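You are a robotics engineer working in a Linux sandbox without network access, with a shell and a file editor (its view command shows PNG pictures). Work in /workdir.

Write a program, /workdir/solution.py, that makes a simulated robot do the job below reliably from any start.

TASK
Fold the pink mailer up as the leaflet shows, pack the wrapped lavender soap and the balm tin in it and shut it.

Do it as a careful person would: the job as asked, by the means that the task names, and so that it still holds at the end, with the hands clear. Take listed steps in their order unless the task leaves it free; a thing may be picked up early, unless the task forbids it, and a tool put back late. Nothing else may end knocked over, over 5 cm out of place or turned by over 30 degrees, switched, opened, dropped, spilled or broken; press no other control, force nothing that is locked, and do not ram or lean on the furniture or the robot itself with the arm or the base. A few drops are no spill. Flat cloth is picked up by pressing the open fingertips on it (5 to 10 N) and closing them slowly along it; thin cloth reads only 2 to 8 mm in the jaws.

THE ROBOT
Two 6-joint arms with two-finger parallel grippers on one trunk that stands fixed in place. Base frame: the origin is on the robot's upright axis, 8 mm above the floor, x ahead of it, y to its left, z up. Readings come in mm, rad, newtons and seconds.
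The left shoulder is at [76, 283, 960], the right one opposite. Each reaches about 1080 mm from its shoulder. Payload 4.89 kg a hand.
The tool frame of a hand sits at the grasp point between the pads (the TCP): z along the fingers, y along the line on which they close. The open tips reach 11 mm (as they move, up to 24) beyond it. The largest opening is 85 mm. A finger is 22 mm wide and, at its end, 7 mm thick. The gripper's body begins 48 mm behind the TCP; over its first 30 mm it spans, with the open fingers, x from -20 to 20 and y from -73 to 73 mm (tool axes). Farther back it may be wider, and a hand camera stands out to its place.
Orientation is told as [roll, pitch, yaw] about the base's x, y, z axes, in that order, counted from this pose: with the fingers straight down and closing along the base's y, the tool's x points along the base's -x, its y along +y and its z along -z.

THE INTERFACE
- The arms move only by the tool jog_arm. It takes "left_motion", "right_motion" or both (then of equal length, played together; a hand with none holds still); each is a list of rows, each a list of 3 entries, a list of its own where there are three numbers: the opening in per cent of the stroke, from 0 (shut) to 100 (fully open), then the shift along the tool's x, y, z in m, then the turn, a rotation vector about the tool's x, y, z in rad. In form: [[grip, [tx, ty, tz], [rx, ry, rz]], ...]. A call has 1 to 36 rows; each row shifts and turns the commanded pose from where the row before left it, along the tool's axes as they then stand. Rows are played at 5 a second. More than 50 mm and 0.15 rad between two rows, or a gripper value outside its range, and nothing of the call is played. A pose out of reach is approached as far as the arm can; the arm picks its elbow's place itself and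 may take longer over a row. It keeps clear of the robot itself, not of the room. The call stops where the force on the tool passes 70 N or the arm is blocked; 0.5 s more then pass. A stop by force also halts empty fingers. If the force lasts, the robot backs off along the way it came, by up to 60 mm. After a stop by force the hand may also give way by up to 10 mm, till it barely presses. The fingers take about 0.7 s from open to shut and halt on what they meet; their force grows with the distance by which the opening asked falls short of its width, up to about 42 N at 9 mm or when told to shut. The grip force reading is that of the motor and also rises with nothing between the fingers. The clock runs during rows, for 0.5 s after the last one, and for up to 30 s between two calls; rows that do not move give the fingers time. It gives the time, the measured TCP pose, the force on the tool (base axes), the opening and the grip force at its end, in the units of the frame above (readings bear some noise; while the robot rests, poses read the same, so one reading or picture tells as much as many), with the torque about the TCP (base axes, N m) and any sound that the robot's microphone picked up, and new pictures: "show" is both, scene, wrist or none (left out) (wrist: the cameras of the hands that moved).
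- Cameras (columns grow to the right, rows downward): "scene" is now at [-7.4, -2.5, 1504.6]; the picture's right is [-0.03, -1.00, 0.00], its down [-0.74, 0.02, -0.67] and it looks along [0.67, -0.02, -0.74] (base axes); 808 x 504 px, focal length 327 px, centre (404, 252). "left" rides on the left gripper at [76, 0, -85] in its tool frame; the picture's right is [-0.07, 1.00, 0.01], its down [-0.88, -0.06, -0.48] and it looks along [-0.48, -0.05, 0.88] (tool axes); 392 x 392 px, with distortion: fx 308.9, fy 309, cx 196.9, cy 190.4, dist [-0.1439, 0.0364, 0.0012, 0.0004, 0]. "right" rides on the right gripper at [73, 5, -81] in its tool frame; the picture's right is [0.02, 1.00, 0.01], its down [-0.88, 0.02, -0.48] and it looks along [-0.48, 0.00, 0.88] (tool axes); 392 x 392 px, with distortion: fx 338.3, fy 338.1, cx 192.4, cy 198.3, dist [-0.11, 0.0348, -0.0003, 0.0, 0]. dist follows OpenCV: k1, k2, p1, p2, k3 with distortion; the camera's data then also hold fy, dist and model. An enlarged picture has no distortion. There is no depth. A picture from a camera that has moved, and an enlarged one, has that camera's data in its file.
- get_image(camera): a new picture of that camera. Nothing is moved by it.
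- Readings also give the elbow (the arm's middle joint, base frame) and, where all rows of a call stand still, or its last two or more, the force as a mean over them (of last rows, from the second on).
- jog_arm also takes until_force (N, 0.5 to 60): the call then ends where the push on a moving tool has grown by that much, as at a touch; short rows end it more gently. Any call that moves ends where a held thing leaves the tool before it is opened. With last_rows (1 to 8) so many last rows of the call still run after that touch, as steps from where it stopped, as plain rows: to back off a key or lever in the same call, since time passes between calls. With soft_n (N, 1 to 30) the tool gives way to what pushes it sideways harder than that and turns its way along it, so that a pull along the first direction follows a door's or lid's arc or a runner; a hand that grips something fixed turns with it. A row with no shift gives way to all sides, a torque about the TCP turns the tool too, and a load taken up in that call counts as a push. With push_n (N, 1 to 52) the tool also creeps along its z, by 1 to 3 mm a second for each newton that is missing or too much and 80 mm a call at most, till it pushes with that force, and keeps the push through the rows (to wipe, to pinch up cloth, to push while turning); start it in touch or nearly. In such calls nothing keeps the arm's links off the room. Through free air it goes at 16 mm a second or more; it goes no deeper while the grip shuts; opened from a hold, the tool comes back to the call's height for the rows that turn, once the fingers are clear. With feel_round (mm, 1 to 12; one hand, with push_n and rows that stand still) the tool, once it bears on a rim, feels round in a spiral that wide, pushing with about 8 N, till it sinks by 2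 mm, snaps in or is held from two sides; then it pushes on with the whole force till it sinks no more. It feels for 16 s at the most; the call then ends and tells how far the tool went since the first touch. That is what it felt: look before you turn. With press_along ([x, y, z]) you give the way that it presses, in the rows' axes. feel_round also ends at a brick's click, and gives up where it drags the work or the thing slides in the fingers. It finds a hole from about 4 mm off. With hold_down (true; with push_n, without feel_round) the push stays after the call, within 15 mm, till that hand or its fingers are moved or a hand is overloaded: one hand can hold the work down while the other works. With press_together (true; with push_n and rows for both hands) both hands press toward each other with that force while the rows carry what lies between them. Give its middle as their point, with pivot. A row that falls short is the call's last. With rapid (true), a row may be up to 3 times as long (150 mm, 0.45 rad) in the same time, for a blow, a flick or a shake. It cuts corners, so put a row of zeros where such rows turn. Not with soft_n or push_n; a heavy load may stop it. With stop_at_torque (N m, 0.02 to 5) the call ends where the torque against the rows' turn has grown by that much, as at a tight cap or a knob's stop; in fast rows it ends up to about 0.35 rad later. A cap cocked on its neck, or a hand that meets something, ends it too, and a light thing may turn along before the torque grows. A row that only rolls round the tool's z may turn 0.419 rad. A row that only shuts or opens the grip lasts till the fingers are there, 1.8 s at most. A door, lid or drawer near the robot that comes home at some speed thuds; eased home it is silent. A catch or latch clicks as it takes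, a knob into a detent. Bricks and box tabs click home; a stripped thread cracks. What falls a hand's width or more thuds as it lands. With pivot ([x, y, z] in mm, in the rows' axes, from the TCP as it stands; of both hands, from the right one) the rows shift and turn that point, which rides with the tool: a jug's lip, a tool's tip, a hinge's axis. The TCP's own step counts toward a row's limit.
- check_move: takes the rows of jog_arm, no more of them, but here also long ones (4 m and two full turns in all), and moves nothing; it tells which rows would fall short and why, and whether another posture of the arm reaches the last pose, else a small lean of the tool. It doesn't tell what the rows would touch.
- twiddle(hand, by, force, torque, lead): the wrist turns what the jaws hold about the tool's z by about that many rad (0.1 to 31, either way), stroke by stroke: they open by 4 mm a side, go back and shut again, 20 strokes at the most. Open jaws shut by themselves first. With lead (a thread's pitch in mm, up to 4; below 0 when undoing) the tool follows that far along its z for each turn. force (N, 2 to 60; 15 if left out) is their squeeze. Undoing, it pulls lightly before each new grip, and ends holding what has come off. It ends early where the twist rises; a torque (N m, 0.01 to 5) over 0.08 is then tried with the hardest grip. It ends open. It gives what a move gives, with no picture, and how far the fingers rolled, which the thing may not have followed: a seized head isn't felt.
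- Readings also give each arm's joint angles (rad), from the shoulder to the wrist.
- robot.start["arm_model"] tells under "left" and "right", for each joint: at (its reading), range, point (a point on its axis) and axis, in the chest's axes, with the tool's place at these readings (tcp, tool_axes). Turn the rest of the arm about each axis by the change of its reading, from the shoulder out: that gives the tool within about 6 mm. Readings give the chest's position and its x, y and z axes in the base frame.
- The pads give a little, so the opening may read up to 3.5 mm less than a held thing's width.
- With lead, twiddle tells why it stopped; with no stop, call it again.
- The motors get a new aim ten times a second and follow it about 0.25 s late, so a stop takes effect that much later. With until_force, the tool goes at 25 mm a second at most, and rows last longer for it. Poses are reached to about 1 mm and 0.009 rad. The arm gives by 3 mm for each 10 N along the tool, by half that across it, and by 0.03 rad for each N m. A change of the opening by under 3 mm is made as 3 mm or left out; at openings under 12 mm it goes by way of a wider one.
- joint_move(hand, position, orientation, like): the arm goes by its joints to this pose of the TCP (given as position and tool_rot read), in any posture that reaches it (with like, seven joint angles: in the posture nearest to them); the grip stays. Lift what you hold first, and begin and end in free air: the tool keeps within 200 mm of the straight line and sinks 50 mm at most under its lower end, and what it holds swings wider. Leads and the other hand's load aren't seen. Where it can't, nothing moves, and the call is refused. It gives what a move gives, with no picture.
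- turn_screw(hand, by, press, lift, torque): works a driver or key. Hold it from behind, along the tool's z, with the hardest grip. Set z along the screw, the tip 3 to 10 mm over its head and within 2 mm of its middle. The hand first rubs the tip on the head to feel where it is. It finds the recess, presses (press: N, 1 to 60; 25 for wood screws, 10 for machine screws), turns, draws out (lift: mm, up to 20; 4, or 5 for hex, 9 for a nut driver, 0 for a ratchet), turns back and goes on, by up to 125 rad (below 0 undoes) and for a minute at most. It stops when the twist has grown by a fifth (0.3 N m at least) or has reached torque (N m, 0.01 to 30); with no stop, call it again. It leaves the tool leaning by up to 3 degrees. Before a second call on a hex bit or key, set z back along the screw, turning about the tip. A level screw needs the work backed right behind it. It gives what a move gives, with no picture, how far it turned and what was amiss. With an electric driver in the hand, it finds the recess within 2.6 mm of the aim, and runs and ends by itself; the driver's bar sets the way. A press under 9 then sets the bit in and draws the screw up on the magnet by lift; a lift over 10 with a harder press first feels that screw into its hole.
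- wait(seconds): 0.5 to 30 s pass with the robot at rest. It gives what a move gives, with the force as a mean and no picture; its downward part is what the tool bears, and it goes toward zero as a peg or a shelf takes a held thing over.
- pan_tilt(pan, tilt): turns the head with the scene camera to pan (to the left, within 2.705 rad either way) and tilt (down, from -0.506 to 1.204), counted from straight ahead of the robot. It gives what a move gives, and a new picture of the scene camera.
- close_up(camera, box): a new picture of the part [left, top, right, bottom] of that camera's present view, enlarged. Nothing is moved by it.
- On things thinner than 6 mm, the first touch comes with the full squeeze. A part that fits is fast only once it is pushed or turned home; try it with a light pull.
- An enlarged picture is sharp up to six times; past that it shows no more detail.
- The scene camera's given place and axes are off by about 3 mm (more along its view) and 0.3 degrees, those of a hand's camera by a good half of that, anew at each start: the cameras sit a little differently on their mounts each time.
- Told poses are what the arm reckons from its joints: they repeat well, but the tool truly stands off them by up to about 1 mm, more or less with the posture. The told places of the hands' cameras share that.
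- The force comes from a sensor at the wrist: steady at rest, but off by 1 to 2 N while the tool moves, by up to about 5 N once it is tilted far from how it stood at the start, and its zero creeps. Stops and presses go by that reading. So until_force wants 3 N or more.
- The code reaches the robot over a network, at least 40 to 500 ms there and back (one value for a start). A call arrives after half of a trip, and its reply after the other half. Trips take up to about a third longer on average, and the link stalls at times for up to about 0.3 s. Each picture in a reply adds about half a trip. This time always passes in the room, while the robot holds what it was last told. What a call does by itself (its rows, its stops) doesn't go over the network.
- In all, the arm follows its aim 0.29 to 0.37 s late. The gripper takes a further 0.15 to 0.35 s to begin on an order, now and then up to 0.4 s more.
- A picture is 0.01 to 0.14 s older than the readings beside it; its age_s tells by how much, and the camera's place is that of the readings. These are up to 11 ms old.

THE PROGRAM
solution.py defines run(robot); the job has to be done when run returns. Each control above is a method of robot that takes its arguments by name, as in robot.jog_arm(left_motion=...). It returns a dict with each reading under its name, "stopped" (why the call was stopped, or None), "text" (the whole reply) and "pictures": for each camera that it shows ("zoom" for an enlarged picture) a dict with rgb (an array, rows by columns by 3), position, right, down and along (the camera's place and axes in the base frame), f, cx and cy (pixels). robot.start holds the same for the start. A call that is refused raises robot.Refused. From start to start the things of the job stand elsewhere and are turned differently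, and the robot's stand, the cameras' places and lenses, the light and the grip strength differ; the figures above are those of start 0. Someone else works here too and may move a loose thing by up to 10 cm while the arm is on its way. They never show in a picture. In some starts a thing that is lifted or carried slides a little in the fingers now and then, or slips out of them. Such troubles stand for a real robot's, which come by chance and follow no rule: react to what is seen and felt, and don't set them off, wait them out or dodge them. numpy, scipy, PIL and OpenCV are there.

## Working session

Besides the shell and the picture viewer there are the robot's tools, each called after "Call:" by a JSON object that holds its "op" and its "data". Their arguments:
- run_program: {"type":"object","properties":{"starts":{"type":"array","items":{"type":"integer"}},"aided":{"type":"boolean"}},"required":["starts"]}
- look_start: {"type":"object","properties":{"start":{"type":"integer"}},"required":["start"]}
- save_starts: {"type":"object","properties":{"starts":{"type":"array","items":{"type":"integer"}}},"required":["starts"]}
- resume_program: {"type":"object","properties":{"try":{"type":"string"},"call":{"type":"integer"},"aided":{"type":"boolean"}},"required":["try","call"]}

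Start 0 reads:
time: 0.0
left_position: [559.7, 342.0, 1020.4]
left_tool_rot: [0.0, 0.0, 0.0]
left_contact_force: [0.0, 0.0, 0.0]
left_wrist_torque: [0.0, 0.0, 0.0]
left_grip_width: 85.3
left_finger_force: 0.0
left_joint angles: [-0.113, 0.037, 0.0, 1.852, 1.888, 1.571, -0.113]
left_elbow: [76.1, 414.9, 1384.9]
right_position: [573.6, -195.3, 1063.7]
right_tool_rot: [0.0, -0.002, 0.002]
right_contact_force: [0.0, 0.0, 0.0]
right_wrist_torque: [0.0, 0.0, 0.0]
right_grip_width: 85.3
right_finger_force: 0.1
right_joint angles: [0.171, 0.14, 0.0, 1.623, 1.765, 1.571, 0.171]
right_elbow: [117.1, -403.0, 1381.0]
chest position: [0.1, -0.1, 959.9]
chest axes: [[1.0, 0.0, 0.0], [0.0, 1.0, 0.0], [0.0, 0.0, 1.0]]
head pan, tilt: [-0.033, 0.841]
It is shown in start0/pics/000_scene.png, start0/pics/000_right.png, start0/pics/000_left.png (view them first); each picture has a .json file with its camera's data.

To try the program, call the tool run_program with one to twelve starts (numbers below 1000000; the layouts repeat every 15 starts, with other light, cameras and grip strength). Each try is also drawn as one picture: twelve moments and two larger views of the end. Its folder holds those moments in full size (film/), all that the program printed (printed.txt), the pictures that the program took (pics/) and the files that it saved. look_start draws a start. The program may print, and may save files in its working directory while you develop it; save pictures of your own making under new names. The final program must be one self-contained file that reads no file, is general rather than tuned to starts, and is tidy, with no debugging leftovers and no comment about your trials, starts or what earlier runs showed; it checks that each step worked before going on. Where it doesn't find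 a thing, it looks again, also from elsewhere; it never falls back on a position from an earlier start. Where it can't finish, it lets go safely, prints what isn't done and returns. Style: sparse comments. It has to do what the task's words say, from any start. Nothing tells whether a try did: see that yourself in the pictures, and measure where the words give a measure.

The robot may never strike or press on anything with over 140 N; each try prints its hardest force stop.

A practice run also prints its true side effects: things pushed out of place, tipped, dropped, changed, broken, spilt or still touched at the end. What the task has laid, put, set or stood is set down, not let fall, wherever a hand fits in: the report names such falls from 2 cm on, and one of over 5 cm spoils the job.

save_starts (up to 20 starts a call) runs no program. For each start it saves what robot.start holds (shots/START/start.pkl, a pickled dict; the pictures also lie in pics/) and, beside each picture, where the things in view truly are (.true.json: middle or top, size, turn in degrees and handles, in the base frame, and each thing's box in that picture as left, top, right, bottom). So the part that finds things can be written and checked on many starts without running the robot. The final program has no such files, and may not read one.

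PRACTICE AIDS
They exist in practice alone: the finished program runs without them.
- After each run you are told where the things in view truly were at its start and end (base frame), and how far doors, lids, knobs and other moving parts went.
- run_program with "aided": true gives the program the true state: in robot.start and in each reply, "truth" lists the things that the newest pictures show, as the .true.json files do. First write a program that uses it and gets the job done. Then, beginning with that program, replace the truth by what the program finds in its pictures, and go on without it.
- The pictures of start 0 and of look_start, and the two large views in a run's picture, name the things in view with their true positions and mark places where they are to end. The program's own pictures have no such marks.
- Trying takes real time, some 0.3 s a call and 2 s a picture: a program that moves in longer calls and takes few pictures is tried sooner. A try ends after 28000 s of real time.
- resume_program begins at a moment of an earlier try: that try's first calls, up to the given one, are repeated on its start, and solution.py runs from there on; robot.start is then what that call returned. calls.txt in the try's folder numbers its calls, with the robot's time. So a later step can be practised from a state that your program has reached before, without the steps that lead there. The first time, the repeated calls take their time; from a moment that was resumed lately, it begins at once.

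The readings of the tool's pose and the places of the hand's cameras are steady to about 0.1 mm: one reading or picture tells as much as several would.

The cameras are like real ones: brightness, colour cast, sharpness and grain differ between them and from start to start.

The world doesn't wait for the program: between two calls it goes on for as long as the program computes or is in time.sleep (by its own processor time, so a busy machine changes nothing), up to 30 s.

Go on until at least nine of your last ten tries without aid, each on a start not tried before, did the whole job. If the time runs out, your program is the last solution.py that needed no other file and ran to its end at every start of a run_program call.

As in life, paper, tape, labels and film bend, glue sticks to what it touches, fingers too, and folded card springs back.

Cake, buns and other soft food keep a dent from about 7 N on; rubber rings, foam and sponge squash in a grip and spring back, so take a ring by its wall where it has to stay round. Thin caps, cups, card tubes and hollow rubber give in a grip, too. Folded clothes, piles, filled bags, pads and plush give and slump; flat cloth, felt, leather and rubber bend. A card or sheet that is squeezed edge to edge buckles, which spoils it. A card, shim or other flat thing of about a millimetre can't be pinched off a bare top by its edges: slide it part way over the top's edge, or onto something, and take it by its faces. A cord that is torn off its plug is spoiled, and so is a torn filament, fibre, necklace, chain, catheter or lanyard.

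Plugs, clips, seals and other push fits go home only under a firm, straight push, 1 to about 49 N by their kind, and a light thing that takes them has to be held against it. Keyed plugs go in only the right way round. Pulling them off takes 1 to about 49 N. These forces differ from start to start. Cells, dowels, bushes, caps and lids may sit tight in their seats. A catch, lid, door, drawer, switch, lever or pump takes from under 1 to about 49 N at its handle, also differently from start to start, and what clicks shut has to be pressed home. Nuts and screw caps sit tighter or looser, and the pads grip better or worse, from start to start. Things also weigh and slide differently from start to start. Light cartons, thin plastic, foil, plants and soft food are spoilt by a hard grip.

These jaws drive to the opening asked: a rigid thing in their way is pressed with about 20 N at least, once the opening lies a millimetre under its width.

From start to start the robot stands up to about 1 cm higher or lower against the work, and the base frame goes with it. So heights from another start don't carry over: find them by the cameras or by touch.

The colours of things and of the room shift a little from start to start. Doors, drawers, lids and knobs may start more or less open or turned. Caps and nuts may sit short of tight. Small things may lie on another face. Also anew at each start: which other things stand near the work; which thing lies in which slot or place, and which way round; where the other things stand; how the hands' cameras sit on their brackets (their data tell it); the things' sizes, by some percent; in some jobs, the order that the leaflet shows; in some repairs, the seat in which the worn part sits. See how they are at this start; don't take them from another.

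```bash
cd /workdir; ls -laR . | head -50; cat start0/pics/*.json; nproc; python3 -V
```

```text
.:
total 16
drwxr-xr-x  4 agent agent 4096 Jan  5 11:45 .
drwxr-xr-x 22 root  root  4096 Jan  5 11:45 ..
drwxr-xr-x  2 agent agent 4096 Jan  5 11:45 pics
drwxr-xr-x  3 agent agent 4096 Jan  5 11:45 start0

./pics:
total 8
drwxr-xr-x 2 agent agent 4096 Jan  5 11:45 .
drwxr-xr-x 4 agent agent 4096 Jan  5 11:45 ..

./start0:
total 12
drwxr-xr-x 3 agent agent 4096 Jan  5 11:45 .
drwxr-xr-x 4 agent agent 4096 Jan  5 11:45 ..
drwxr-xr-x 2 agent agent 4096 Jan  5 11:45 pics

./start0/pics:
total 1064
drwxr-xr-x 2 agent agent   4096 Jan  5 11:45 .
drwxr-xr-x 3 agent agent   4096 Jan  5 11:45 ..
-rw-r--r-- 1 agent agent    276 Jan  1  1970 000_left.json
-rw-r--r-- 1 agent agent 206123 Jan  1  1970 000_left.png
-rw-r--r-- 1 agent agent    271 Jan  1  1970 000_right.json
-rw-r--r-- 1 agent agent 193727 Jan  1  1970 000_right.png
-rw-r--r-- 1 agent agent    195 Jan  1  1970 000_scene.json
-rw-r--r-- 1 agent agent 661782 Jan  1  1970 000_scene.png
{"position": [484.6, 343.2, 1104.3], "right": [0.0718, 0.9973, -0.0138], "down": [0.8764, -0.0565, 0.4781], "along": [0.4761, -0.0464, -0.8782], "f": 308.9, "cx": 196.9, "cy": 190.4, "fy": 309.0, "dist": [-0.1439, 0.0364, 0.0012, 0.0004, 0], "model": "radial", "age_s": 0.021}{"position": [499.8, -190.4, 1144.2], "right": [-0.0216, 0.9997, -0.0075], "down": [0.8749, 0.0226, 0.4837], "along": [0.4837, 0.004, -0.8752], "f": 338.3, "cx": 192.4, "cy": 198.3, "fy": 338.1, "dist": [-0.11, 0.0348, -0.0003, 0.0, 0], "model": "radial", "age_s": 0.045}{"position": [-7.4, -2.5, 1504.6], "right": [-0.0325, -0.9995, 0.0], "down": [-0.7445, 0.0242, -0.6672], "along": [0.6668, -0.0217, -0.7449], "f": 326.7, "cx": 404.0, "cy": 252.0, "age_s": 0.034}2
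Python 3.13.15
```

View /workdir/start0/pics/000_scene.png

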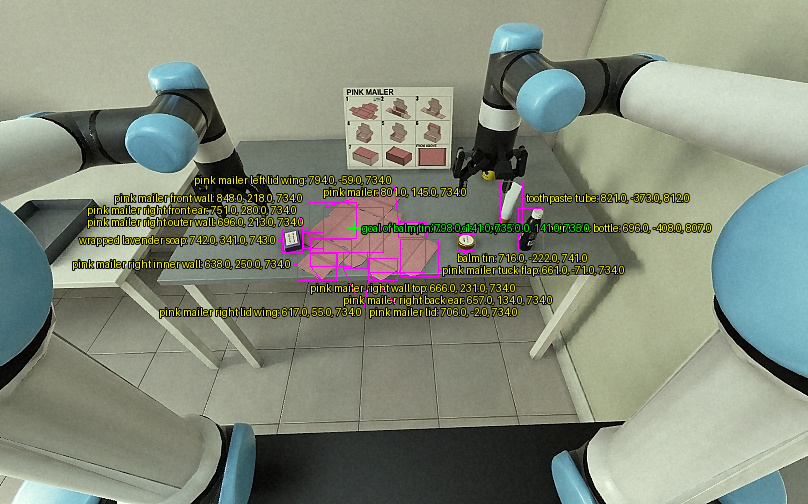

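View /workdir/start0/pics/000_right.png

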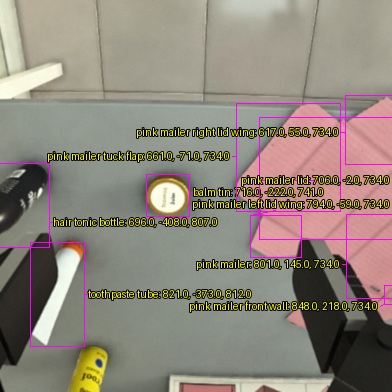

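View /workdir/start0/pics/000_left.png

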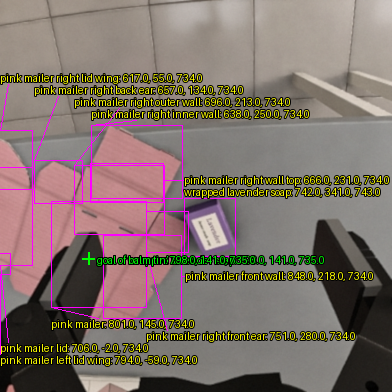

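Call:
{"op": "save_starts", "data": {"starts": [0,1,2,3,4,5,6,7,8,9,10,11,12,13,14]}}

```text
shots/0: start.pkl, pics/000_scene.true.json, pics/000_right.true.json, pics/000_left.true.json
shots/1: start.pkl, pics/000_scene.true.json, pics/000_right.true.json, pics/000_left.true.json
shots/2: start.pkl, pics/000_scene.true.json, pics/000_right.true.json, pics/000_left.true.json
shots/3: start.pkl, pics/000_scene.true.json, pics/000_right.true.json, pics/000_left.true.json
shots/4: start.pkl, pics/000_scene.true.json, pics/000_right.true.json, pics/000_left.true.json
shots/5: start.pkl, pics/000_scene.true.json, pics/000_right.true.json, pics/000_left.true.json
shots/6: start.pkl, pics/000_scene.true.json, pics/000_right.true.json, pics/000_left.true.json
shots/7: start.pkl, pics/000_scene.true.json, pics/000_right.true.json, pics/000_left.true.json
shots/8: start.pkl, pics/000_scene.true.json, pics/000_right.true.json, pics/000_left.true.json
shots/9: start.pkl, pics/000_scene.true.json, pics/000_right.true.json, pics/000_left.true.json
shots/10: start.pkl, pics/000_scene.true.json, pics/000_right.true.json, pics/000_left.true.json
shots/11: start.pkl, pics/000_scene.true.json, pics/000_right.true.json, pics/000_left.true.json
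shots/12: start.pkl, pics/000_scene.true.json, pics/000_right.true.json, pics/000_left.true.json
shots/13: start.pkl, pics/000_scene.true.json, pics/000_right.true.json, pics/000_left.true.json
shots/14: start.pkl, pics/000_scene.true.json, pics/000_right.true.json, pics/000_left.true.json
```

```bash
cd /workdir; cat > solution.py <<'E'
import numpy as np, json
from PIL import Image
def run(robot):
    s=robot.start
    print({k:v for k,v in s.items() if k not in('pictures',)})
    r=robot.close_up(camera='scene',box=[335,80,465,175])
    Image.fromarray(r['pictures']['zoom']['rgb']).save('leaf.png')
    print({k:(v if k!='rgb' else v.shape) for k,v in r['pictures']['zoom'].items()})
    print(r['text'])
    r=robot.close_up(camera='scene',box=[275,180,455,295])
    Image.fromarray(r['pictures']['zoom']['rgb']).save('blank.png')
    print(r['text'])
E
```

```text
(no output)
```

Call:
{"op": "run_program", "data": {"starts": [0], "aided": true}}

```text
start 0: the program ran to its end; ended at 0 s after 2 calls; force stops 0; side effects: none; picture: runs/002_start0/film.png
truly, at the start (base frame, mm): pink mailer middle [801.0, 145.0, 734.0], turned 147.0 degrees; wrapped lavender soap middle [742.0, 341.0, 743.0], turned 17.0 degrees; pink mailer inside top [798.0, 141.0, 735.0], turned 147.0 degrees; balm tin middle [716.0, -222.0, 741.0], turned 176.0 degrees; pink mailer right inner wall middle [638.0, 250.0, 734.0], turned to 0.0 degrees (shut 90.0, open 0.0); pink mailer right wall top middle [666.0, 231.0, 734.0], turned to 0.0 degrees (shut 90.0, open 0.0); pink mailer right outer wall middle [696.0, 213.0, 734.0], turned to -0.0 degrees (shut 90.0, open 0.0); pink mailer right front ear middle [751.0, 280.0, 734.0], turned to -0.0 degrees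 (shut 90.0, open 0.0); pink mailer tuck flap middle [661.0, -71.0, 734.0], turned to -0.0 degrees (shut 90.0, open 0.0); hair tonic bottle middle [696.0, -408.0, 807.0], turned 156.0 degrees; pink mailer right back ear middle [657.0, 134.0, 734.0], turned to 0.0 degrees (shut 90.0, open 0.0); toothpaste tube middle [821.0, -373.0, 812.0], turned 33.0 degrees; pink mailer lid middle [706.0, -2.0, 734.0], turned to -0.0 degrees (shut 90.0, open 0.0); pink mailer right lid wing middle [617.0, 55.0, 734.0], turned to 0.0 degrees (shut 90.0, open 0.0); pink mailer left lid wing middle [794.0, -59.0, 734.0], turned to 0.0 degrees (shut 90.0, open 0.0); pink mailer front wall middle [848.0, 218.0, 734.0], turned to 0.0 degrees (shut 90.0, open 0.0)
truly, at the end (base frame, mm): pink mailer middle [801.0, 145.0, 734.0], turned 147.0 degrees; wrapped lavender soap middle [742.0, 341.0, 743.0], turned 17.0 degrees; pink mailer inside top [798.0, 141.0, 735.0], turned 147.0 degrees; balm tin middle [716.0, -222.0, 741.0], turned 176.0 degrees; pink mailer right inner wall middle [638.0, 250.0, 734.0], turned to 0.0 degrees (shut 90.0, open 0.0); pink mailer right wall top middle [666.0, 231.0, 734.0], turned to 0.0 degrees (shut 90.0, open 0.0); pink mailer right outer wall middle [696.0, 213.0, 734.0], turned to -0.0 degrees (shut 90.0, open 0.0); pink mailer right front ear middle [751.0, 280.0, 734.0], turned to -0.0 degrees (shut 90.0, open 0.0); pink mailer tuck flap middle [661.0, -71.0, 734.0], turned to -0.0 degrees (shut 90.0, open 0.0); hair tonic bottle middle [696.0, -408.0, 807.0], turned 156.0 degrees; pink mailer right back ear middle [657.0, 134.0, 734.0], turned to 0.0 degrees (shut 90.0, open 0.0); toothpaste tube middle [821.0, -373.0, 812.0], turned 33.0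 degrees; pink mailer lid middle [706.0, -2.0, 734.0], turned to -0.0 degrees (shut 90.0, open 0.0); pink mailer right lid wing middle [617.0, 55.0, 734.0], turned to 0.0 degrees (shut 90.0, open 0.0); pink mailer left lid wing middle [794.0, -59.0, 734.0], turned to 0.0 degrees (shut 90.0, open 0.0); pink mailer front wall middle [848.0, 218.0, 734.0], turned to 0.0 degrees (shut 90.0, open 0.0)
truly, parts that move: pink mailer right inner wall turns from 90 (shut) to 0 (open) degrees: 0 at the start, 0 to 0 on the way, 0 at the end; pink mailer right wall top turns from 90 (shut) to 0 (open) degrees: 0 at the start, 0 to 0 on the way, 0 at the end; pink mailer right outer wall turns from 90 (shut) to 0 (open) degrees: -0 at the start, -0 to -0 on the way, -0 at the end; pink mailer right front ear turns from 90 (shut) to 0 (open) degrees: -0 at the start, -0 to -0 on the way, -0 at the end; pink mailer tuck flap turns from 90 (shut) to 0 (open) degrees: -0 at the start, -0 to -0 on the way, -0 at the end; pink mailer right back ear turns from 90 (shut) to 0 (open) degrees: 0 at the start, 0 to 0 on the way, 0 at the end; pink mailer lid turns from 90 (shut) to 0 (open) degrees: -0 at the start, -0 to -0 on the way, -0 at the end; pink mailer right lid wing turns from 90 (shut) to 0 (open) degrees: 0 at the start, 0 to 0 on the way, 0 at the end
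 734.0], 'now': -0.0, 'shut_open': [90.0, 0.0]}, {'name': 'pink mailer right lid wing', 'centre': [617.0, 55.0, 734.0], 'handles': [[592.0, 58.0, 734.0]], 'moves': 'turns', 'axis': [0.54, 0.84, 0.0], 'pivot': [638.0, 44.0, 734.0], 'now': 0.0, 'shut_open': [90.0, 0.0]}, {'name': 'pink mailer left lid wing', 'centre': [794.0, -59.0, 734.0], 'handles': [[807.0, -81.0, 734.0]], 'moves': 'turns', 'axis': [-0.54, -0.84, 0.0], 'pivot': [776.0, -45.0, 734.0], 'now': 0.0, 'shut_open': [90.0, 0.0]}, {'name': 'pink mailer front wall', 'centre': [848.0, 218.0, 734.0], 'moves': 'turns', 'axis': [0.84, -0.54, 0.0], 'pivot': [831.0, 192.0, 734.0], 'now': 0.0, 'shut_open': [90.0, 0.0]}], 'arm_model': {'left': {'at': [-0.11362, 0.03595, 0.0, 1.85214, 1.8881, 1.5708, -0.11275], 'range': [[-2.96706, 2.96706], [-1.65806, 1.95477], [0.0, 0.0], [0.03491, 2.86234], [-1.15192, 4.76475], [-2.96706, 2.96706], [-3.05433, 3.05433]], 'point': [[60.0, 420.0, 0.0], [75.6, 282.9, 0.0], [75.6, 282.9, 0.0], [76.0, 414.8, 424.7], [446.0, 457.0, 302.4], [460.4, 330.8, 302.4], [559.7, 342.1, 202.4]], 'axis': [[0.0, 0.0, -1.0], [-0.1133, 0.9936, 0.0], [0.0, 0.0, 0.0], [-0.1133, 0.9936, 0.0], [0.1133, -0.9936, 0.0], [0.9936, 0.1133, 0.0], [0.0, 0.0, 1.0]], 'slides': [False, False, False, False, False, False, False], 'tcp': [559.7, 342.1, 60.4], 'tool_axes': [[-1.0, -0.0008, 0.0], [-0.0008, 1.0, 0.0], [0.0, 0.0, -1.0]]}, 'right': {'at': [0.17174, 0.14032, 0.0, 1.62316, 1.76488, 1.57115, 0.17034], 'range': [[-2.96706, 2.96706], [-1.65806, 1.95477], [0.0, 0.0], [0.03491, 2.86234], [-1.15192, 4.76475], [-2.96706, 2.96706], [-3.05433, 3.05433]], 'point': [[60.0, -420.0, 0.0], [36.4, -284.0, 0.0], [36.4, -284.0, 0.0], [117.4, -402.9, 420.8], [496.5, -337.2, 345.7], [474.7, -212.0, 345.7], [573.4, -194.9, 245.9]], 'axis':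 [[0.0, 0.0, 1.0], [-0.171, 0.9853, 0.0], [0.0, 0.0, 0.0], [-0.171, 0.9853, 0.0], [0.171, -0.9853, 0.0], [-0.9853, -0.171, -0.0014], [0.0015, -0.0001, -1.0]], 'slides': [False, False, False, False, False, False, False], 'tcp': [573.6, -195.0, 103.8], 'tool_axes': [[-1.0, -0.0015, -0.0015], [-0.0015, 1.0, -0.0001], [0.0015, -0.0001, -1.0]]}}}
{'position': array([  -7.4,   -2.5, 1504.6]), 'right': array([-0.0325, -0.9995,  0.    ]), 'down': array([-0.7445,  0.0242, -0.6672]), 'along': array([ 0.6668, -0.0217, -0.7449]), 'f': 1733.4, 'cx': 425.2, 'cy': 912.5, 'age_s': 0.028, 'rgb': (504, 808, 3)}
5.31 times; it has an f, cx and cy of its own
4.38 times; it has an f, cx and cy of its own
```

```bash
cd /workdir; ls -R runs | head -40; cat runs/002_start0/printed.txt | head -c 9000; cat shots/0/pics/000_scene.true.json
```

```text
runs:
002_start0

runs/002_start0:
blank.png
calls.txt
film
film.png
leaf.png
pics
printed.txt
solution.py

runs/002_start0/film:
00_0s.png
01_0s.png
02_0s.png
03_0s.png
04_0s.png
05_0s.png
06_0s.png
07_0s.png
08_0s.png
09_0s.png
10_0s.png
11_0s.png

runs/002_start0/pics:
000_left.json
000_left.png
000_right.json
000_right.png
000_scene.json
000_scene.png
001_zoom.json
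001_zoom.png
002_zoom.json
002_zoom.png
{'stopped': None, 'text': 'time: 0.0\nleft_position: [559.7, 342.0, 1020.4]\nleft_tool_rot: [0.0, 0.0, 0.0]\nleft_contact_force: [0.0, 0.0, 0.0]\nleft_wrist_torque: [0.0, 0.0, 0.0]\nleft_grip_width: 85.3\nleft_finger_force: 0.0\nleft_joint angles: [-0.113, 0.037, 0.0, 1.852, 1.888, 1.571, -0.113]\nleft_elbow: [76.1, 414.9, 1384.9]\nright_position: [573.6, -195.3, 1063.7]\nright_tool_rot: [0.0, -0.002, 0.002]\nright_contact_force: [0.0, 0.0, 0.0]\nright_wrist_torque: [0.0, 0.0, 0.0]\nright_grip_width: 85.3\nright_finger_force: 0.1\nright_joint angles: [0.171, 0.14, 0.0, 1.623, 1.765, 1.571, 0.171]\nright_elbow: [117.1, -403.0, 1381.0]\nchest position: [0.1, -0.1, 959.9]\nchest axes: [[1.0, 0.0, 0.0], [0.0, 1.0, 0.0], [0.0, 0.0, 1.0]]\nhead pan, tilt: [-0.033, 0.841]', 'time': 0.0, 'left_position': [559.7, 342.0, 1020.4], 'left_tool_rot': [0.0, 0.0, 0.0], 'left_contact_force': [0.0, 0.0, 0.0], 'left_wrist_torque': [0.0, 0.0, 0.0], 'left_grip_width': 85.3, 'left_finger_force': 0.0, 'left_joint angles': [-0.113, 0.037, 0.0, 1.852, 1.888, 1.571, -0.113], 'left_elbow': [76.1, 414.9, 1384.9], 'right_position': [573.6, -195.3, 1063.7], 'right_tool_rot': [0.0, -0.002, 0.002], 'right_contact_force': [0.0, 0.0, 0.0], 'right_wrist_torque': [0.0, 0.0, 0.0], 'right_grip_width': 85.3, 'right_finger_force': 0.1, 'right_joint angles': [0.171, 0.14, 0.0, 1.623, 1.765, 1.571, 0.171], 'right_elbow': [117.1, -403.0, 1381.0], 'chest position': [0.1, -0.1, 959.9], 'chest axes': [[1.0, 0.0, 0.0], [0.0, 1.0, 0.0], [0.0, 0.0, 1.0]], 'head pan, tilt': [-0.033, 0.841], 'truth': [{'name': 'pink mailer', 'centre': [801.0, 145.0, 734.0], 'size': [186.0, 113.0, 3.0], 'yaw': 147.0, 'tilt': 0, 'foot_top_z': [732.0, 735.0]}, {'name': 'wrapped lavender soap', 'centre':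 [742.0, 341.0, 743.0], 'size': [79.0, 50.0, 20.0], 'yaw': 17.0, 'tilt': 0, 'foot_top_z': [732.0, 753.0]}, {'name': 'pink mailer inside', 'top': [798.0, 141.0, 735.0], 'size': [142.0, 86.0], 'yaw': 147.0}, {'name': 'balm tin', 'centre': [716.0, -222.0, 741.0], 'size': [57.0, 57.0, 18.0], 'yaw': 176.0, 'tilt': 0, 'foot_top_z': [732.0, 750.0]}, {'name': 'pink mailer right inner wall', 'centre': [638.0, 250.0, 734.0], 'handles': [[618.0, 263.0, 734.0]], 'moves': 'turns', 'axis': [0.54, 0.84, 0.0], 'pivot': [664.0, 233.0, 734.0], 'now': 0.0, 'shut_open': [90.0, 0.0]}, {'name': 'pink mailer right wall top', 'centre': [666.0, 231.0, 734.0], 'moves': 'turns', 'axis': [0.54, 0.84, 0.0], 'pivot': [669.0, 229.0, 734.0], 'now': 0.0, 'shut_open': [90.0, 0.0]}, {'name': 'pink mailer right outer wall', 'centre': [696.0, 213.0, 734.0], 'moves': 'turns', 'axis': [0.54, 0.84, 0.0], 'pivot': [722.0, 195.0, 734.0], 'now': -0.0, 'shut_open': [90.0, 0.0]}, {'name': 'pink mailer right front ear', 'centre': [751.0, 280.0, 734.0], 'handles': [[733.0, 287.0, 734.0]], 'moves': 'turns', 'axis': [0.54, 0.84, 0.0], 'pivot': [773.0, 268.0, 734.0], 'now': -0.0, 'shut_open': [90.0, 0.0]}, {'name': 'pink mailer tuck flap', 'centre': [661.0, -71.0, 734.0], 'handles': [[650.0, -88.0, 734.0]], 'moves': 'turns', 'axis': [-0.84, 0.54, 0.0], 'pivot': [676.0, -48.0, 734.0], 'now': -0.0, 'shut_open': [90.0, 0.0]}, {'name': 'hair tonic bottle', 'centre': [696.0, -408.0, 807.0], 'size': [44.0, 44.0, 150.0], 'yaw': 156.0, 'tilt': 0, 'foot_top_z': [732.0, 882.0]}, {'name': 'pink mailer right back ear', 'centre': [657.0, 134.0, 734.0], 'handles': [[643.0, 148.0, 734.0]], 'moves': 'turns', 'axis': [0.54, 0.84, 0.0], 'pivot': [677.0, 119.0, 734.0], 'now': 0.0, 'shut_open': [90.0, 0.0]}, {'name': 'toothpaste tube', 'centre':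 [821.0, -373.0, 812.0], 'size': [51.0, 40.0, 160.0], 'yaw': 33.0, 'tilt': 0, 'foot_top_z': [732.0, 892.0]}, {'name': 'pink mailer lid', 'centre': [706.0, -2.0, 734.0], 'moves': 'turns', 'axis': [-0.84, 0.54, 0.0], 'pivot': [736.0, 44.0, 734.0], 'now': -0.0, 'shut_open': [90.0, 0.0]}, {'name': 'pink mailer right lid wing', 'centre': [617.0, 55.0, 734.0], 'handles': [[592.0, 58.0, 734.0]], 'moves': 'turns', 'axis': [0.54, 0.84, 0.0], 'pivot': [638.0, 44.0, 734.0], 'now': 0.0, 'shut_open': [90.0, 0.0]}, {'name': 'pink mailer left lid wing', 'centre': [794.0, -59.0, 734.0], 'handles': [[807.0, -81.0, 734.0]], 'moves': 'turns', 'axis': [-0.54, -0.84, 0.0], 'pivot': [776.0, -45.0, 734.0], 'now': 0.0, 'shut_open': [90.0, 0.0]}, {'name': 'pink mailer front wall', 'centre': [848.0, 218.0, 734.0], 'moves': 'turns', 'axis': [0.84, -0.54, 0.0], 'pivot': [831.0, 192.0, 734.0], 'now': 0.0, 'shut_open': [90.0, 0.0]}], 'arm_model': {'left': {'at': [-0.11362, 0.03595, 0.0, 1.85214, 1.8881, 1.5708, -0.11275], 'range': [[-2.96706, 2.96706], [-1.65806, 1.95477], [0.0, 0.0], [0.03491, 2.86234], [-1.15192, 4.76475], [-2.96706, 2.96706], [-3.05433, 3.05433]], 'point': [[60.0, 420.0, 0.0], [75.6, 282.9, 0.0], [75.6, 282.9, 0.0], [76.0, 414.8, 424.7], [446.0, 457.0, 302.4], [460.4, 330.8, 302.4], [559.7, 342.1, 202.4]], 'axis': [[0.0, 0.0, -1.0], [-0.1133, 0.9936, 0.0], [0.0, 0.0, 0.0], [-0.1133, 0.9936, 0.0], [0.1133, -0.9936, 0.0], [0.9936, 0.1133, 0.0], [0.0, 0.0, 1.0]], 'slides': [False, False, False, False, False, False, False], 'tcp': [559.7, 342.1, 60.4], 'tool_axes': [[-1.0, -0.0008, 0.0], [-0.0008, 1.0, 0.0], [0.0, 0.0, -1.0]]}, 'right': {'at': [0.17174, 0.14032, 0.0, 1.62316, 1.76488, 1.57115, 0.17034], 'range': [[-2.96706, 2.96706], [-1.65806, 1.95477], [0.0, 0.0], [0.03491, 2.86234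], [-1.15192, 4.76475], [-2.96706, 2.96706], [-3.05433, 3.05433]], 'point': [[60.0, -420.0, 0.0], [36.4, -284.0, 0.0], [36.4, -284.0, 0.0], [117.4, -402.9, 420.8], [496.5, -337.2, 345.7], [474.7, -212.0, 345.7], [573.4, -194.9, 245.9]], 'axis': [[0.0, 0.0, 1.0], [-0.171, 0.9853, 0.0], [0.0, 0.0, 0.0], [-0.171, 0.9853, 0.0], [0.171, -0.9853, 0.0], [-0.9853, -0.171, -0.0014], [0.0015, -0.0001, -1.0]], 'slides': [False, False, False, False, False, False, False], 'tcp': [573.6, -195.0, 103.8], 'tool_axes': [[-1.0, -0.0015, -0.0015], [-0.0015, 1.0, -0.0001], [0.0015, -0.0001, -1.0]]}}}
{'position': array([  -7.4,   -2.5, 1504.6]), 'right': array([-0.0325, -0.9995,  0.    ]), 'down': array([-0.7445,  0.0242, -0.6672]), 'along': array([ 0.6668, -0.0217, -0.7449]), 'f': 1733.4, 'cx': 425.2, 'cy': 912.5, 'age_s': 0.028, 'rgb': (504, 808, 3)}
5.31 times; it has an f, cx and cy of its own
4.38 times; it has an f, cx and cy of its own
{"time_s": 0.0, "things": [{"name": "pink mailer", "centre": [801.0, 145.0, 734.0], "size": [186.0, 113.0, 3.0], "yaw": 147.0, "tilt": 0, "foot_top_z": [732.0, 735.0], "box": [323, 207, 383, 252]}, {"name": "wrapped lavender soap", "centre": [742.0, 341.0, 743.0], "size": [79.0, 50.0, 20.0], "yaw": 17.0, "tilt": 0, "foot_top_z": [732.0, 753.0], "box": [282, 229, 302, 252]}, {"name": "pink mailer inside", "top": [798.0, 141.0, 735.0], "size": [142.0, 86.0], "yaw": 147.0}, {"name": "balm tin", "centre": [716.0, -222.0, 741.0], "size": [57.0, 57.0, 18.0], "yaw": 176.0, "tilt": 0, "foot_top_z": [732.0, 750.0], "box": [457, 234, 475, 250]}, {"name": "pink mailer right inner wall", "centre": [638.0, 250.0, 734.0], "handles": [[618.0, 263.0, 734.0]], "moves": "turns", "axis": [0.54, 0.84, 0.0], "pivot": [664.0, 233.0, 734.0], "now": 0.0, "shut_open": [90.0, 0.0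], "box": [297, 253, 336, 280]}, {"name": "pink mailer right wall top", "centre": [666.0, 231.0, 734.0], "moves": "turns", "axis": [0.54, 0.84, 0.0], "pivot": [669.0, 229.0, 734.0], "now": 0.0, "shut_open": [90.0, 0.0], "box": [310, 252, 337, 266]}, {"name": "pink mailer right outer wall", "centre": [696.0, 213.0, 734.0], "moves": "turns", "axis": [0.54, 0.84, 0.0], "pivot": [722.0, 195.0, 734.0], "now": -0.0, "shut_open": [90.0, 0.0], "box": [310, 239, 351, 266]}, {"name": "pink mailer right front ear", "centre": [751.0, 280.0, 734.0], "handles": [[733.0, 287.0, 734.0]], "moves": "turns", "axis": [0.54, 0.84, 0.0], "pivot": [773.0, 268.0, 734.0], "now": -0.0, "shut_open": [90.0, 0.0], "box": [303, 232, 323, 248]}, {"name": "pink mailer tuck flap", "centre": [661.0, -71.0, 734.0], "handles": [[650.0, -88.0, 734.0]], "moves": "turns", "axis": [-0.84, 0.54, 0.0], "pivot": [676.0, -48.0, 734.0], "now": -0.0, "shut_open": [90.0, 0.0], "box": [400, 239, 438, 276]}, {"name": "hair tonic bottle", "centre": [696.0, -408.0, 807.0], "size": [44.0, 44.0, 150.0], "yaw": 156.0, "tilt": 0, "foot_top_z": [732.0, 882.0], "box": [518, 208, 543, 251]}, {"name": "pink mailer right back ear", "centre": [657.0, 134.0, 734.0], "handles": [[643.0, 148.0, 734.0]], "moves": "turns", "axis": [0.54, 0.84, 0.0], "pivot": [677.0, 119.0, 734.0], "now": 0.0, "shut_open": [90.0, 0.0], "box": [343, 252, 367, 268]}, {"name": "toothpaste tube", "centre": [821.0, -373.0, 812.0], "size": [51.0, 40.0, 160.0], "yaw": 33.0, "tilt": 0, "foot_top_z": [732.0, 892.0], "box": [500, 181, 522, 223]}, {"name": "pink mailer lid", "centre": [706.0, -2.0, 734.0], "moves": "turns", "axis": [-0.84, 0.54, 0.0], "pivot": [736.0, 44.0, 734.0], "now": -0.0, "shut_open": [90.0, 0.0], "box": [369, 226, 425, 272]}, {"name": "pink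 mailer right lid wing", "centre": [617.0, 55.0, 734.0], "handles": [[592.0, 58.0, 734.0]], "moves": "turns", "axis": [0.54, 0.84, 0.0], "pivot": [638.0, 44.0, 734.0], "now": 0.0, "shut_open": [90.0, 0.0], "box": [368, 258, 397, 280]}, {"name": "pink mailer left lid wing", "centre": [794.0, -59.0, 734.0], "handles": [[807.0, -81.0, 734.0]], "moves": "turns", "axis": [-0.54, -0.84, 0.0], "pivot": [776.0, -45.0, 734.0], "now": 0.0, "shut_open": [90.0, 0.0], "box": [398, 222, 426, 237]}, {"name": "pink mailer front wall", "centre": [848.0, 218.0, 734.0], "moves": "turns", "axis": [0.84, -0.54, 0.0], "pivot": [831.0, 192.0, 734.0], "now": 0.0, "shut_open": [90.0, 0.0], "box": [309, 202, 356, 238]}]}
```

View /workdir/runs/002_start0/leaf.png

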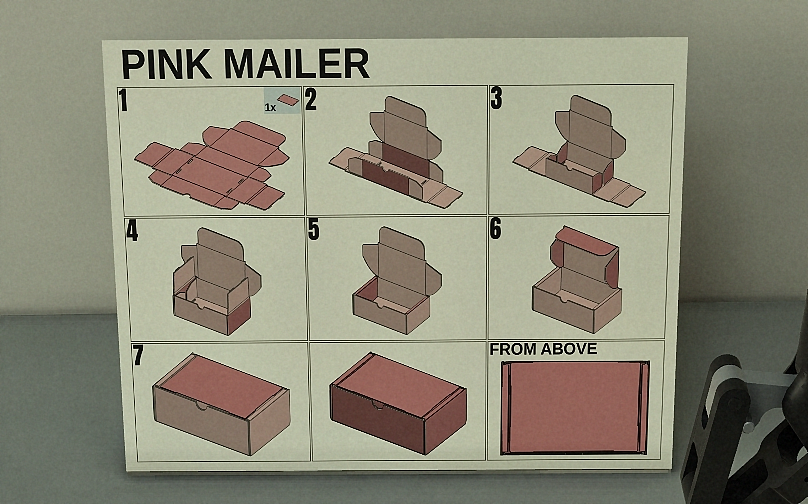

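View /workdir/runs/002_start0/blank.png

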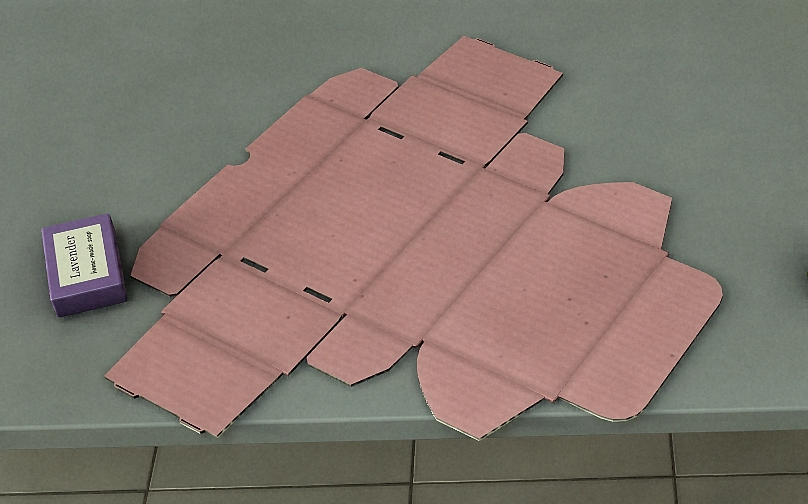

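```bash
cd /workdir; cat > /tmp/a.py <<'E'
import json,glob,pickle
import numpy as np
from PIL import Image
ims=[]
for s in range(15):
    th={}
    for c in ('scene','left','right'):
        for t in json.load(open(f'shots/{s}/pics/000_{c}.true.json'))['things']:
            th[t['name']]=t
    print('---',s)
    for n,t in th.items():
        if 'size' in t: print('  ',n,t.get('centre',t.get('top')),t['size'],t['yaw'],t.get('tilt'),t.get('foot_top_z'))
    print('   parts',[n[12:] for n,t in th.items() if 'size' not in t])
    st=pickle.load(open(f'shots/{s}/start.pkl','rb'))
    print('  ',st['left_position'],st['left_tool_rot'],st['right_position'],st['right_tool_rot'],st['head pan, tilt'],st['chest position'])
    ims.append(st['pictures']['scene']['rgb'])
for k in range(0,15,4):
    W=np.zeros((1008,1616,3),np.uint8)
    for i,im in enumerate(ims[k:k+4]):
        W[i//2*504:(i//2+1)*504,i%2*808:(i%2+1)*808]=im
    Image.fromarray(W).save(f'/tmp/m{k}.png')
E
python3 /tmp/a.py; pip list 2>/dev/null
```

```text
--- 0
   pink mailer [801.0, 145.0, 734.0] [186.0, 113.0, 3.0] 147.0 0 [732.0, 735.0]
   wrapped lavender soap [742.0, 341.0, 743.0] [79.0, 50.0, 20.0] 17.0 0 [732.0, 753.0]
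   pink mailer inside [798.0, 141.0, 735.0] [142.0, 86.0] 147.0 None None
   balm tin [716.0, -222.0, 741.0] [57.0, 57.0, 18.0] 176.0 0 [732.0, 750.0]
   hair tonic bottle [696.0, -408.0, 807.0] [44.0, 44.0, 150.0] 156.0 0 [732.0, 882.0]
   toothpaste tube [821.0, -373.0, 812.0] [51.0, 40.0, 160.0] 33.0 0 [732.0, 892.0]
   parts ['right inner wall', 'right wall top', 'right outer wall', 'right front ear', 'tuck flap', 'right back ear', 'lid', 'right lid wing', 'left lid wing', 'front wall']
   [559.7, 342.0, 1020.4] [0.0, 0.0, 0.0] [573.6, -195.3, 1063.7] [0.0, -0.002, 0.002] [-0.033, 0.841] [0.1, -0.1, 959.9]
--- 1
   pink mailer [761.0, 19.0, 732.0] [186.0, 113.0, 3.0] -135.0 0 [731.0, 734.0]
   wrapped lavender soap [875.0, 333.0, 740.0] [80.0, 51.0, 19.0] -176.0 0 [731.0, 749.0]
   pink mailer inside [764.0, 16.0, 734.0] [142.0, 86.0] -135.0 None None
   balm tin [941.0, -371.0, 740.0] [50.0, 50.0, 18.0] -143.0 0 [731.0, 748.0]
   parts ['right inner wall', 'left front ear', 'front wall', 'right back ear', 'right lid wing', 'right wall top', 'right outer wall', 'right front ear', 'left outer wall', 'left wall top', 'left inner wall', 'lid']
   [601.4, 264.3, 1038.4] [0.0, 0.001, 0.0] [627.7, -331.2, 1023.8] [0.0, 0.0, 0.0] [-0.002, 0.742] [-0.0, 0.1, 960.1]
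--- 2
   pink mailer [827.0, 41.0, 742.0] [186.0, 113.0, 3.0] 30.0 0 [741.0, 744.0]
   wrapped lavender soap [930.0, 285.0, 750.0] [73.0, 47.0, 19.0] 39.0 0 [741.0, 760.0]
   pink mailer inside [825.0, 44.0, 744.0] [142.0, 86.0] 30.0 None None
   balm tin [884.0, -280.0, 750.0] [50.0, 50.0, 18.0] 74.0 0 [741.0, 758.0]
   parts ['left front ear', 'left inner wall', 'left wall top', 'left outer wall', 'tuck flap', 'left lid wing', 'lid', 'front wall', 'left back ear', 'right lid wing', 'back wall', 'right back ear']
   [589.1, 306.0, 1047.4] [0.0, -0.002, 0.0] [676.9, -217.4, 986.4] [0.0, 0.0, 0.0] [0.091, 0.744] [0.1, 0.1, 960.0]
--- 3
   pink mailer [751.0, -34.0, 744.0] [186.0, 113.0, 3.0] -119.0 0 [743.0, 746.0]
   wrapped lavender soap [718.0, 286.0, 752.0] [82.0, 53.0, 18.0] 59.0 0 [743.0, 761.0]
   pink mailer inside [755.0, -36.0, 746.0] [142.0, 86.0] -119.0 None None
   balm tin [683.0, -390.0, 752.0] [52.0, 52.0, 18.0] 176.0 0 [743.0, 761.0]
   hair tonic bottle [665.0, 473.0, 818.0] [44.0, 44.0, 150.0] 71.0 0 [743.0, 893.0]
   hair gel tube [701.0, -565.0, 825.0] [63.0, 48.0, 165.0] 43.0 0 [743.0, 908.0]
   parts ['left front ear', 'right inner wall', 'left wall top', 'left inner wall', 'left outer wall', 'front wall', 'right wall top', 'right outer wall', 'right front ear', 'right back ear']
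   [671.0, 199.9, 1008.5] [0.0, 0.0, 0.0] [557.3, -324.5, 1023.2] [0.0, 0.0, -0.002] [0.042, 0.846] [-0.1, -0.0, 960.1]
--- 4
   pink mailer [773.0, 40.0, 750.0] [186.0, 113.0, 3.0] -129.0 0 [749.0, 752.0]
   wrapped lavender soap [978.0, 254.0, 759.0] [81.0, 52.0, 21.0] 159.0 0 [749.0, 769.0]
   pink mailer inside [776.0, 38.0, 752.0] [142.0, 86.0] -129.0 None None
   balm tin [767.0, -295.0, 757.0] [50.0, 50.0, 17.0] 25.0 0 [749.0, 765.0]
   parts ['front wall', 'right front ear', 'left front ear', 'right inner wall', 'right outer wall', 'right wall top', 'left outer wall', 'left wall top']
   [528.7, 185.5, 1021.5] [0.0, 0.0, 0.0] [498.2, -257.6, 1083.5] [0.0, 0.0, -0.002] [0.124, 0.686] [0.1, 0.2, 960.0]
--- 5
   pink mailer [819.0, -48.0, 749.0] [186.0, 113.0, 3.0] 153.0 0 [748.0, 751.0]
   wrapped lavender soap [808.0, -388.0, 758.0] [75.0, 48.0, 20.0] 39.0 0 [748.0, 768.0]
   pink mailer inside [817.0, -51.0, 751.0] [142.0, 86.0] 153.0 None None
   balm tin [905.0, 284.0, 756.0] [50.0, 50.0, 18.0] 108.0 0 [748.0, 765.0]
   bath salt jar [763.0, 417.0, 818.0] [81.0, 80.0, 140.0] -59.0 0 [748.0, 888.0]
   parts ['tuck flap', 'right lid wing', 'lid', 'left lid wing', 'right back ear', 'back wall', 'left back ear']
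   [397.3, 595.4, 995.6] [-0.002, 0.0, 0.0] [587.8, -317.3, 1055.7] [0.0, -0.002, -0.002] [-0.059, 0.756] [0.1, -0.1, 960.1]
--- 6
   pink mailer [775.0, -53.0, 737.0] [186.0, 113.0, 3.0] -125.0 0 [735.0, 738.0]
   wrapped lavender soap [802.0, 195.0, 745.0] [76.0, 49.0, 20.0] -179.0 0 [735.0, 755.0]
   pink mailer inside [778.0, -55.0, 738.0] [142.0, 86.0] -125.0 None None
   balm tin [718.0, -358.0, 745.0] [51.0, 51.0, 19.0] -175.0 0 [735.0, 755.0]
   parts ['right inner wall', 'left front ear', 'right wall top', 'right front ear', 'right outer wall', 'front wall', 'left inner wall', 'left wall top', 'right back ear', 'left outer wall']
   [626.4, 276.2, 1025.5] [0.0, 0.0, 0.0] [499.0, -254.8, 1052.7] [0.0, 0.0, 0.0] [-0.059, 0.784] [0.1, -0.1, 960.0]
--- 7
   pink mailer [755.0, 5.0, 737.0] [186.0, 113.0, 3.0] -117.0 0 [735.0, 738.0]
   wrapped lavender soap [760.0, -287.0, 745.0] [73.0, 47.0, 19.0] -40.0 0 [735.0, 755.0]
   pink mailer inside [759.0, 3.0, 738.0] [142.0, 86.0] -117.0 None None
   balm tin [770.0, 277.0, 745.0] [56.0, 56.0, 19.0] 2.0 0 [735.0, 754.0]
   toothpaste tube [712.0, 481.0, 815.0] [51.0, 40.0, 160.0] 157.0 0 [735.0, 895.0]
   dry shampoo can [777.0, -514.0, 830.0] [48.0, 48.0, 190.0] 172.0 0 [735.0, 925.0]
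   parts ['right inner wall', 'right wall top', 'right front ear', 'right outer wall', 'right back ear', 'front wall', 'right lid wing', 'back wall']
   [391.7, 615.1, 972.1] [0.002, 0.002, 0.0] [580.8, -197.8, 1053.1] [0.0, 0.0, 0.0] [-0.012, 0.784] [-0.1, -0.0, 960.0]
--- 8
   pink mailer [766.0, 23.0, 750.0] [186.0, 113.0, 3.0] -51.0 0 [749.0, 752.0]
   wrapped lavender soap [806.0, 481.0, 758.0] [84.0, 54.0, 19.0] -15.0 0 [749.0, 767.0]
   pink mailer inside [769.0, 26.0, 752.0] [142.0, 86.0] -51.0 None None
   balm tin [909.0, -300.0, 758.0] [56.0, 56.0, 19.0] -141.0 0 [749.0, 768.0]
   hair gel tube [849.0, -494.0, 831.0] [63.0, 48.0, 165.0] -63.0 0 [749.0, 914.0]
   parts ['left inner wall', 'left wall top', 'left front ear', 'left outer wall', 'right front ear', 'left back ear', 'front wall', 'right inner wall', 'right wall top', 'right outer wall']
   [522.0, 203.8, 1089.5] [0.0, 0.0, 0.0] [658.5, -303.0, 1088.1] [-0.002, 0.002, 0.0] [0.11, 0.77] [-0.1, 0.0, 960.0]
--- 9
   pink mailer [770.0, 288.0, 741.0] [186.0, 113.0, 3.0] -145.0 0 [740.0, 743.0]
   wrapped lavender soap [748.0, 490.0, 750.0] [82.0, 52.0, 20.0] 106.0 0 [740.0, 760.0]
   pink mailer inside [772.0, 285.0, 743.0] [142.0, 86.0] -145.0 None None
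   balm tin [711.0, -285.0, 749.0] [54.0, 54.0, 19.0] -4.0 0 [740.0, 759.0]
   shoe spray can [872.0, -247.0, 817.0] [52.0, 52.0, 155.0] -104.0 0 [740.0, 895.0]
   parts ['front wall', 'right front ear', 'left front ear', 'right outer wall', 'left outer wall', 'right wall top', 'left wall top', 'right inner wall', 'left inner wall', 'back wall', 'right back ear']
   [635.7, 458.1, 987.5] [0.0, 0.0, -0.002] [602.2, -130.7, 1069.7] [0.0, 0.0, -0.002] [0.304, 0.791] [-0.1, 0.0, 959.9]
--- 10
   pink mailer [874.0, -4.0, 736.0] [186.0, 113.0, 3.0] 91.0 0 [735.0, 738.0]
   wrapped lavender soap [951.0, 375.0, 746.0] [83.0, 53.0, 22.0] -110.0 0 [735.0, 757.0]
   pink mailer inside [870.0, -4.0, 738.0] [142.0, 86.0] 91.0 None None
   balm tin [801.0, -282.0, 744.0] [50.0, 50.0, 18.0] -33.0 0 [735.0, 753.0]
   parts ['left lid wing', 'tuck flap', 'lid', 'left back ear', 'back wall', 'right lid wing']
   [386.2, 621.2, 989.5] [0.002, 0.0, 0.002] [533.8, -171.7, 1046.0] [0.0, 0.0, 0.0] [0.045, 0.731] [-0.0, -0.1, 959.9]
--- 11
   pink mailer [729.0, -45.0, 749.0] [186.0, 113.0, 3.0] -108.0 0 [747.0, 750.0]
   wrapped lavender soap [897.0, 231.0, 758.0] [81.0, 52.0, 22.0] -105.0 0 [747.0, 769.0]
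   pink mailer inside [733.0, -46.0, 750.0] [142.0, 86.0] -108.0 None None
   balm tin [892.0, -300.0, 757.0] [51.0, 51.0, 19.0] 137.0 0 [747.0, 767.0]
   parts ['left front ear', 'left inner wall', 'left wall top', 'right inner wall', 'left outer wall', 'right wall top', 'right outer wall', 'front wall', 'right back ear', 'right front ear', 'left back ear', 'right lid wing']
   [659.8, 237.6, 1001.9] [0.0, 0.0, 0.0] [647.1, -343.3, 1047.5] [0.0, -0.002, 0.0] [-0.04, 0.756] [-0.0, -0.1, 959.9]
--- 12
   pink mailer [781.0, -121.0, 740.0] [186.0, 113.0, 3.0] -112.0 0 [739.0, 742.0]
   wrapped lavender soap [1040.0, 276.0, 749.0] [72.0, 46.0, 20.0] -90.0 0 [739.0, 759.0]
   pink mailer inside [785.0, -123.0, 742.0] [142.0, 86.0] -112.0 None None
   balm tin [904.0, -405.0, 748.0] [58.0, 58.0, 18.0] 15.0 0 [739.0, 757.0]
   parts ['right front ear', 'right inner wall', 'right wall top', 'right outer wall', 'front wall']
   [416.5, 574.5, 1092.1] [0.002, -0.002, 0.0] [506.4, -313.6, 1077.4] [-0.002, -0.002, 0.002] [0.136, 0.559] [0.1, 0.2, 959.9]
--- 13
   pink mailer [741.0, 118.0, 735.0] [186.0, 113.0, 3.0] -84.0 0 [734.0, 737.0]
   wrapped lavender soap [732.0, -189.0, 743.0] [74.0, 47.0, 19.0] 122.0 0 [734.0, 753.0]
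   pink mailer inside [745.0, 118.0, 737.0] [142.0, 86.0] -84.0 None None
   balm tin [868.0, 316.0, 742.0] [57.0, 57.0, 17.0] -11.0 0 [734.0, 751.0]
   shoe spray can [763.0, -377.0, 811.0] [52.0, 52.0, 155.0] 122.0 0 [734.0, 889.0]
   parts ['left inner wall', 'left wall top', 'left front ear', 'right front ear', 'left outer wall', 'right inner wall', 'right wall top', 'left back ear', 'right outer wall', 'front wall', 'left lid wing']
   [626.1, 390.1, 1021.4] [0.0, 0.0, 0.0] [551.5, -102.0, 1036.2] [0.002, 0.0, 0.0] [0.01, 0.785] [0.3, -0.1, 960.1]
--- 14
   pink mailer [755.0, 26.0, 734.0] [186.0, 113.0, 3.0] -126.0 0 [733.0, 736.0]
   wrapped lavender soap [664.0, 301.0, 743.0] [79.0, 51.0, 21.0] 139.0 0 [733.0, 754.0]
   pink mailer inside [758.0, 24.0, 736.0] [142.0, 86.0] -126.0 None None
   balm tin [976.0, -238.0, 741.0] [50.0, 50.0, 17.0] 168.0 0 [733.0, 750.0]
   shampoo bottle [642.0, 490.0, 815.0] [52.0, 52.0, 165.0] 126.0 0 [733.0, 897.0]
   hair tonic bottle [759.0, 487.0, 808.0] [44.0, 44.0, 150.0] -94.0 0 [733.0, 883.0]
   parts ['right inner wall', 'right lid wing', 'right back ear', 'left front ear', 'right wall top', 'right outer wall', 'front wall', 'left inner wall', 'left wall top', 'left outer wall']
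   [641.6, 349.6, 1005.5] [0.0, 0.0, 0.0] [694.2, -339.5, 984.1] [0.0, 0.0, 0.0] [0.047, 0.775] [-0.1, 0.0, 960.1]
```

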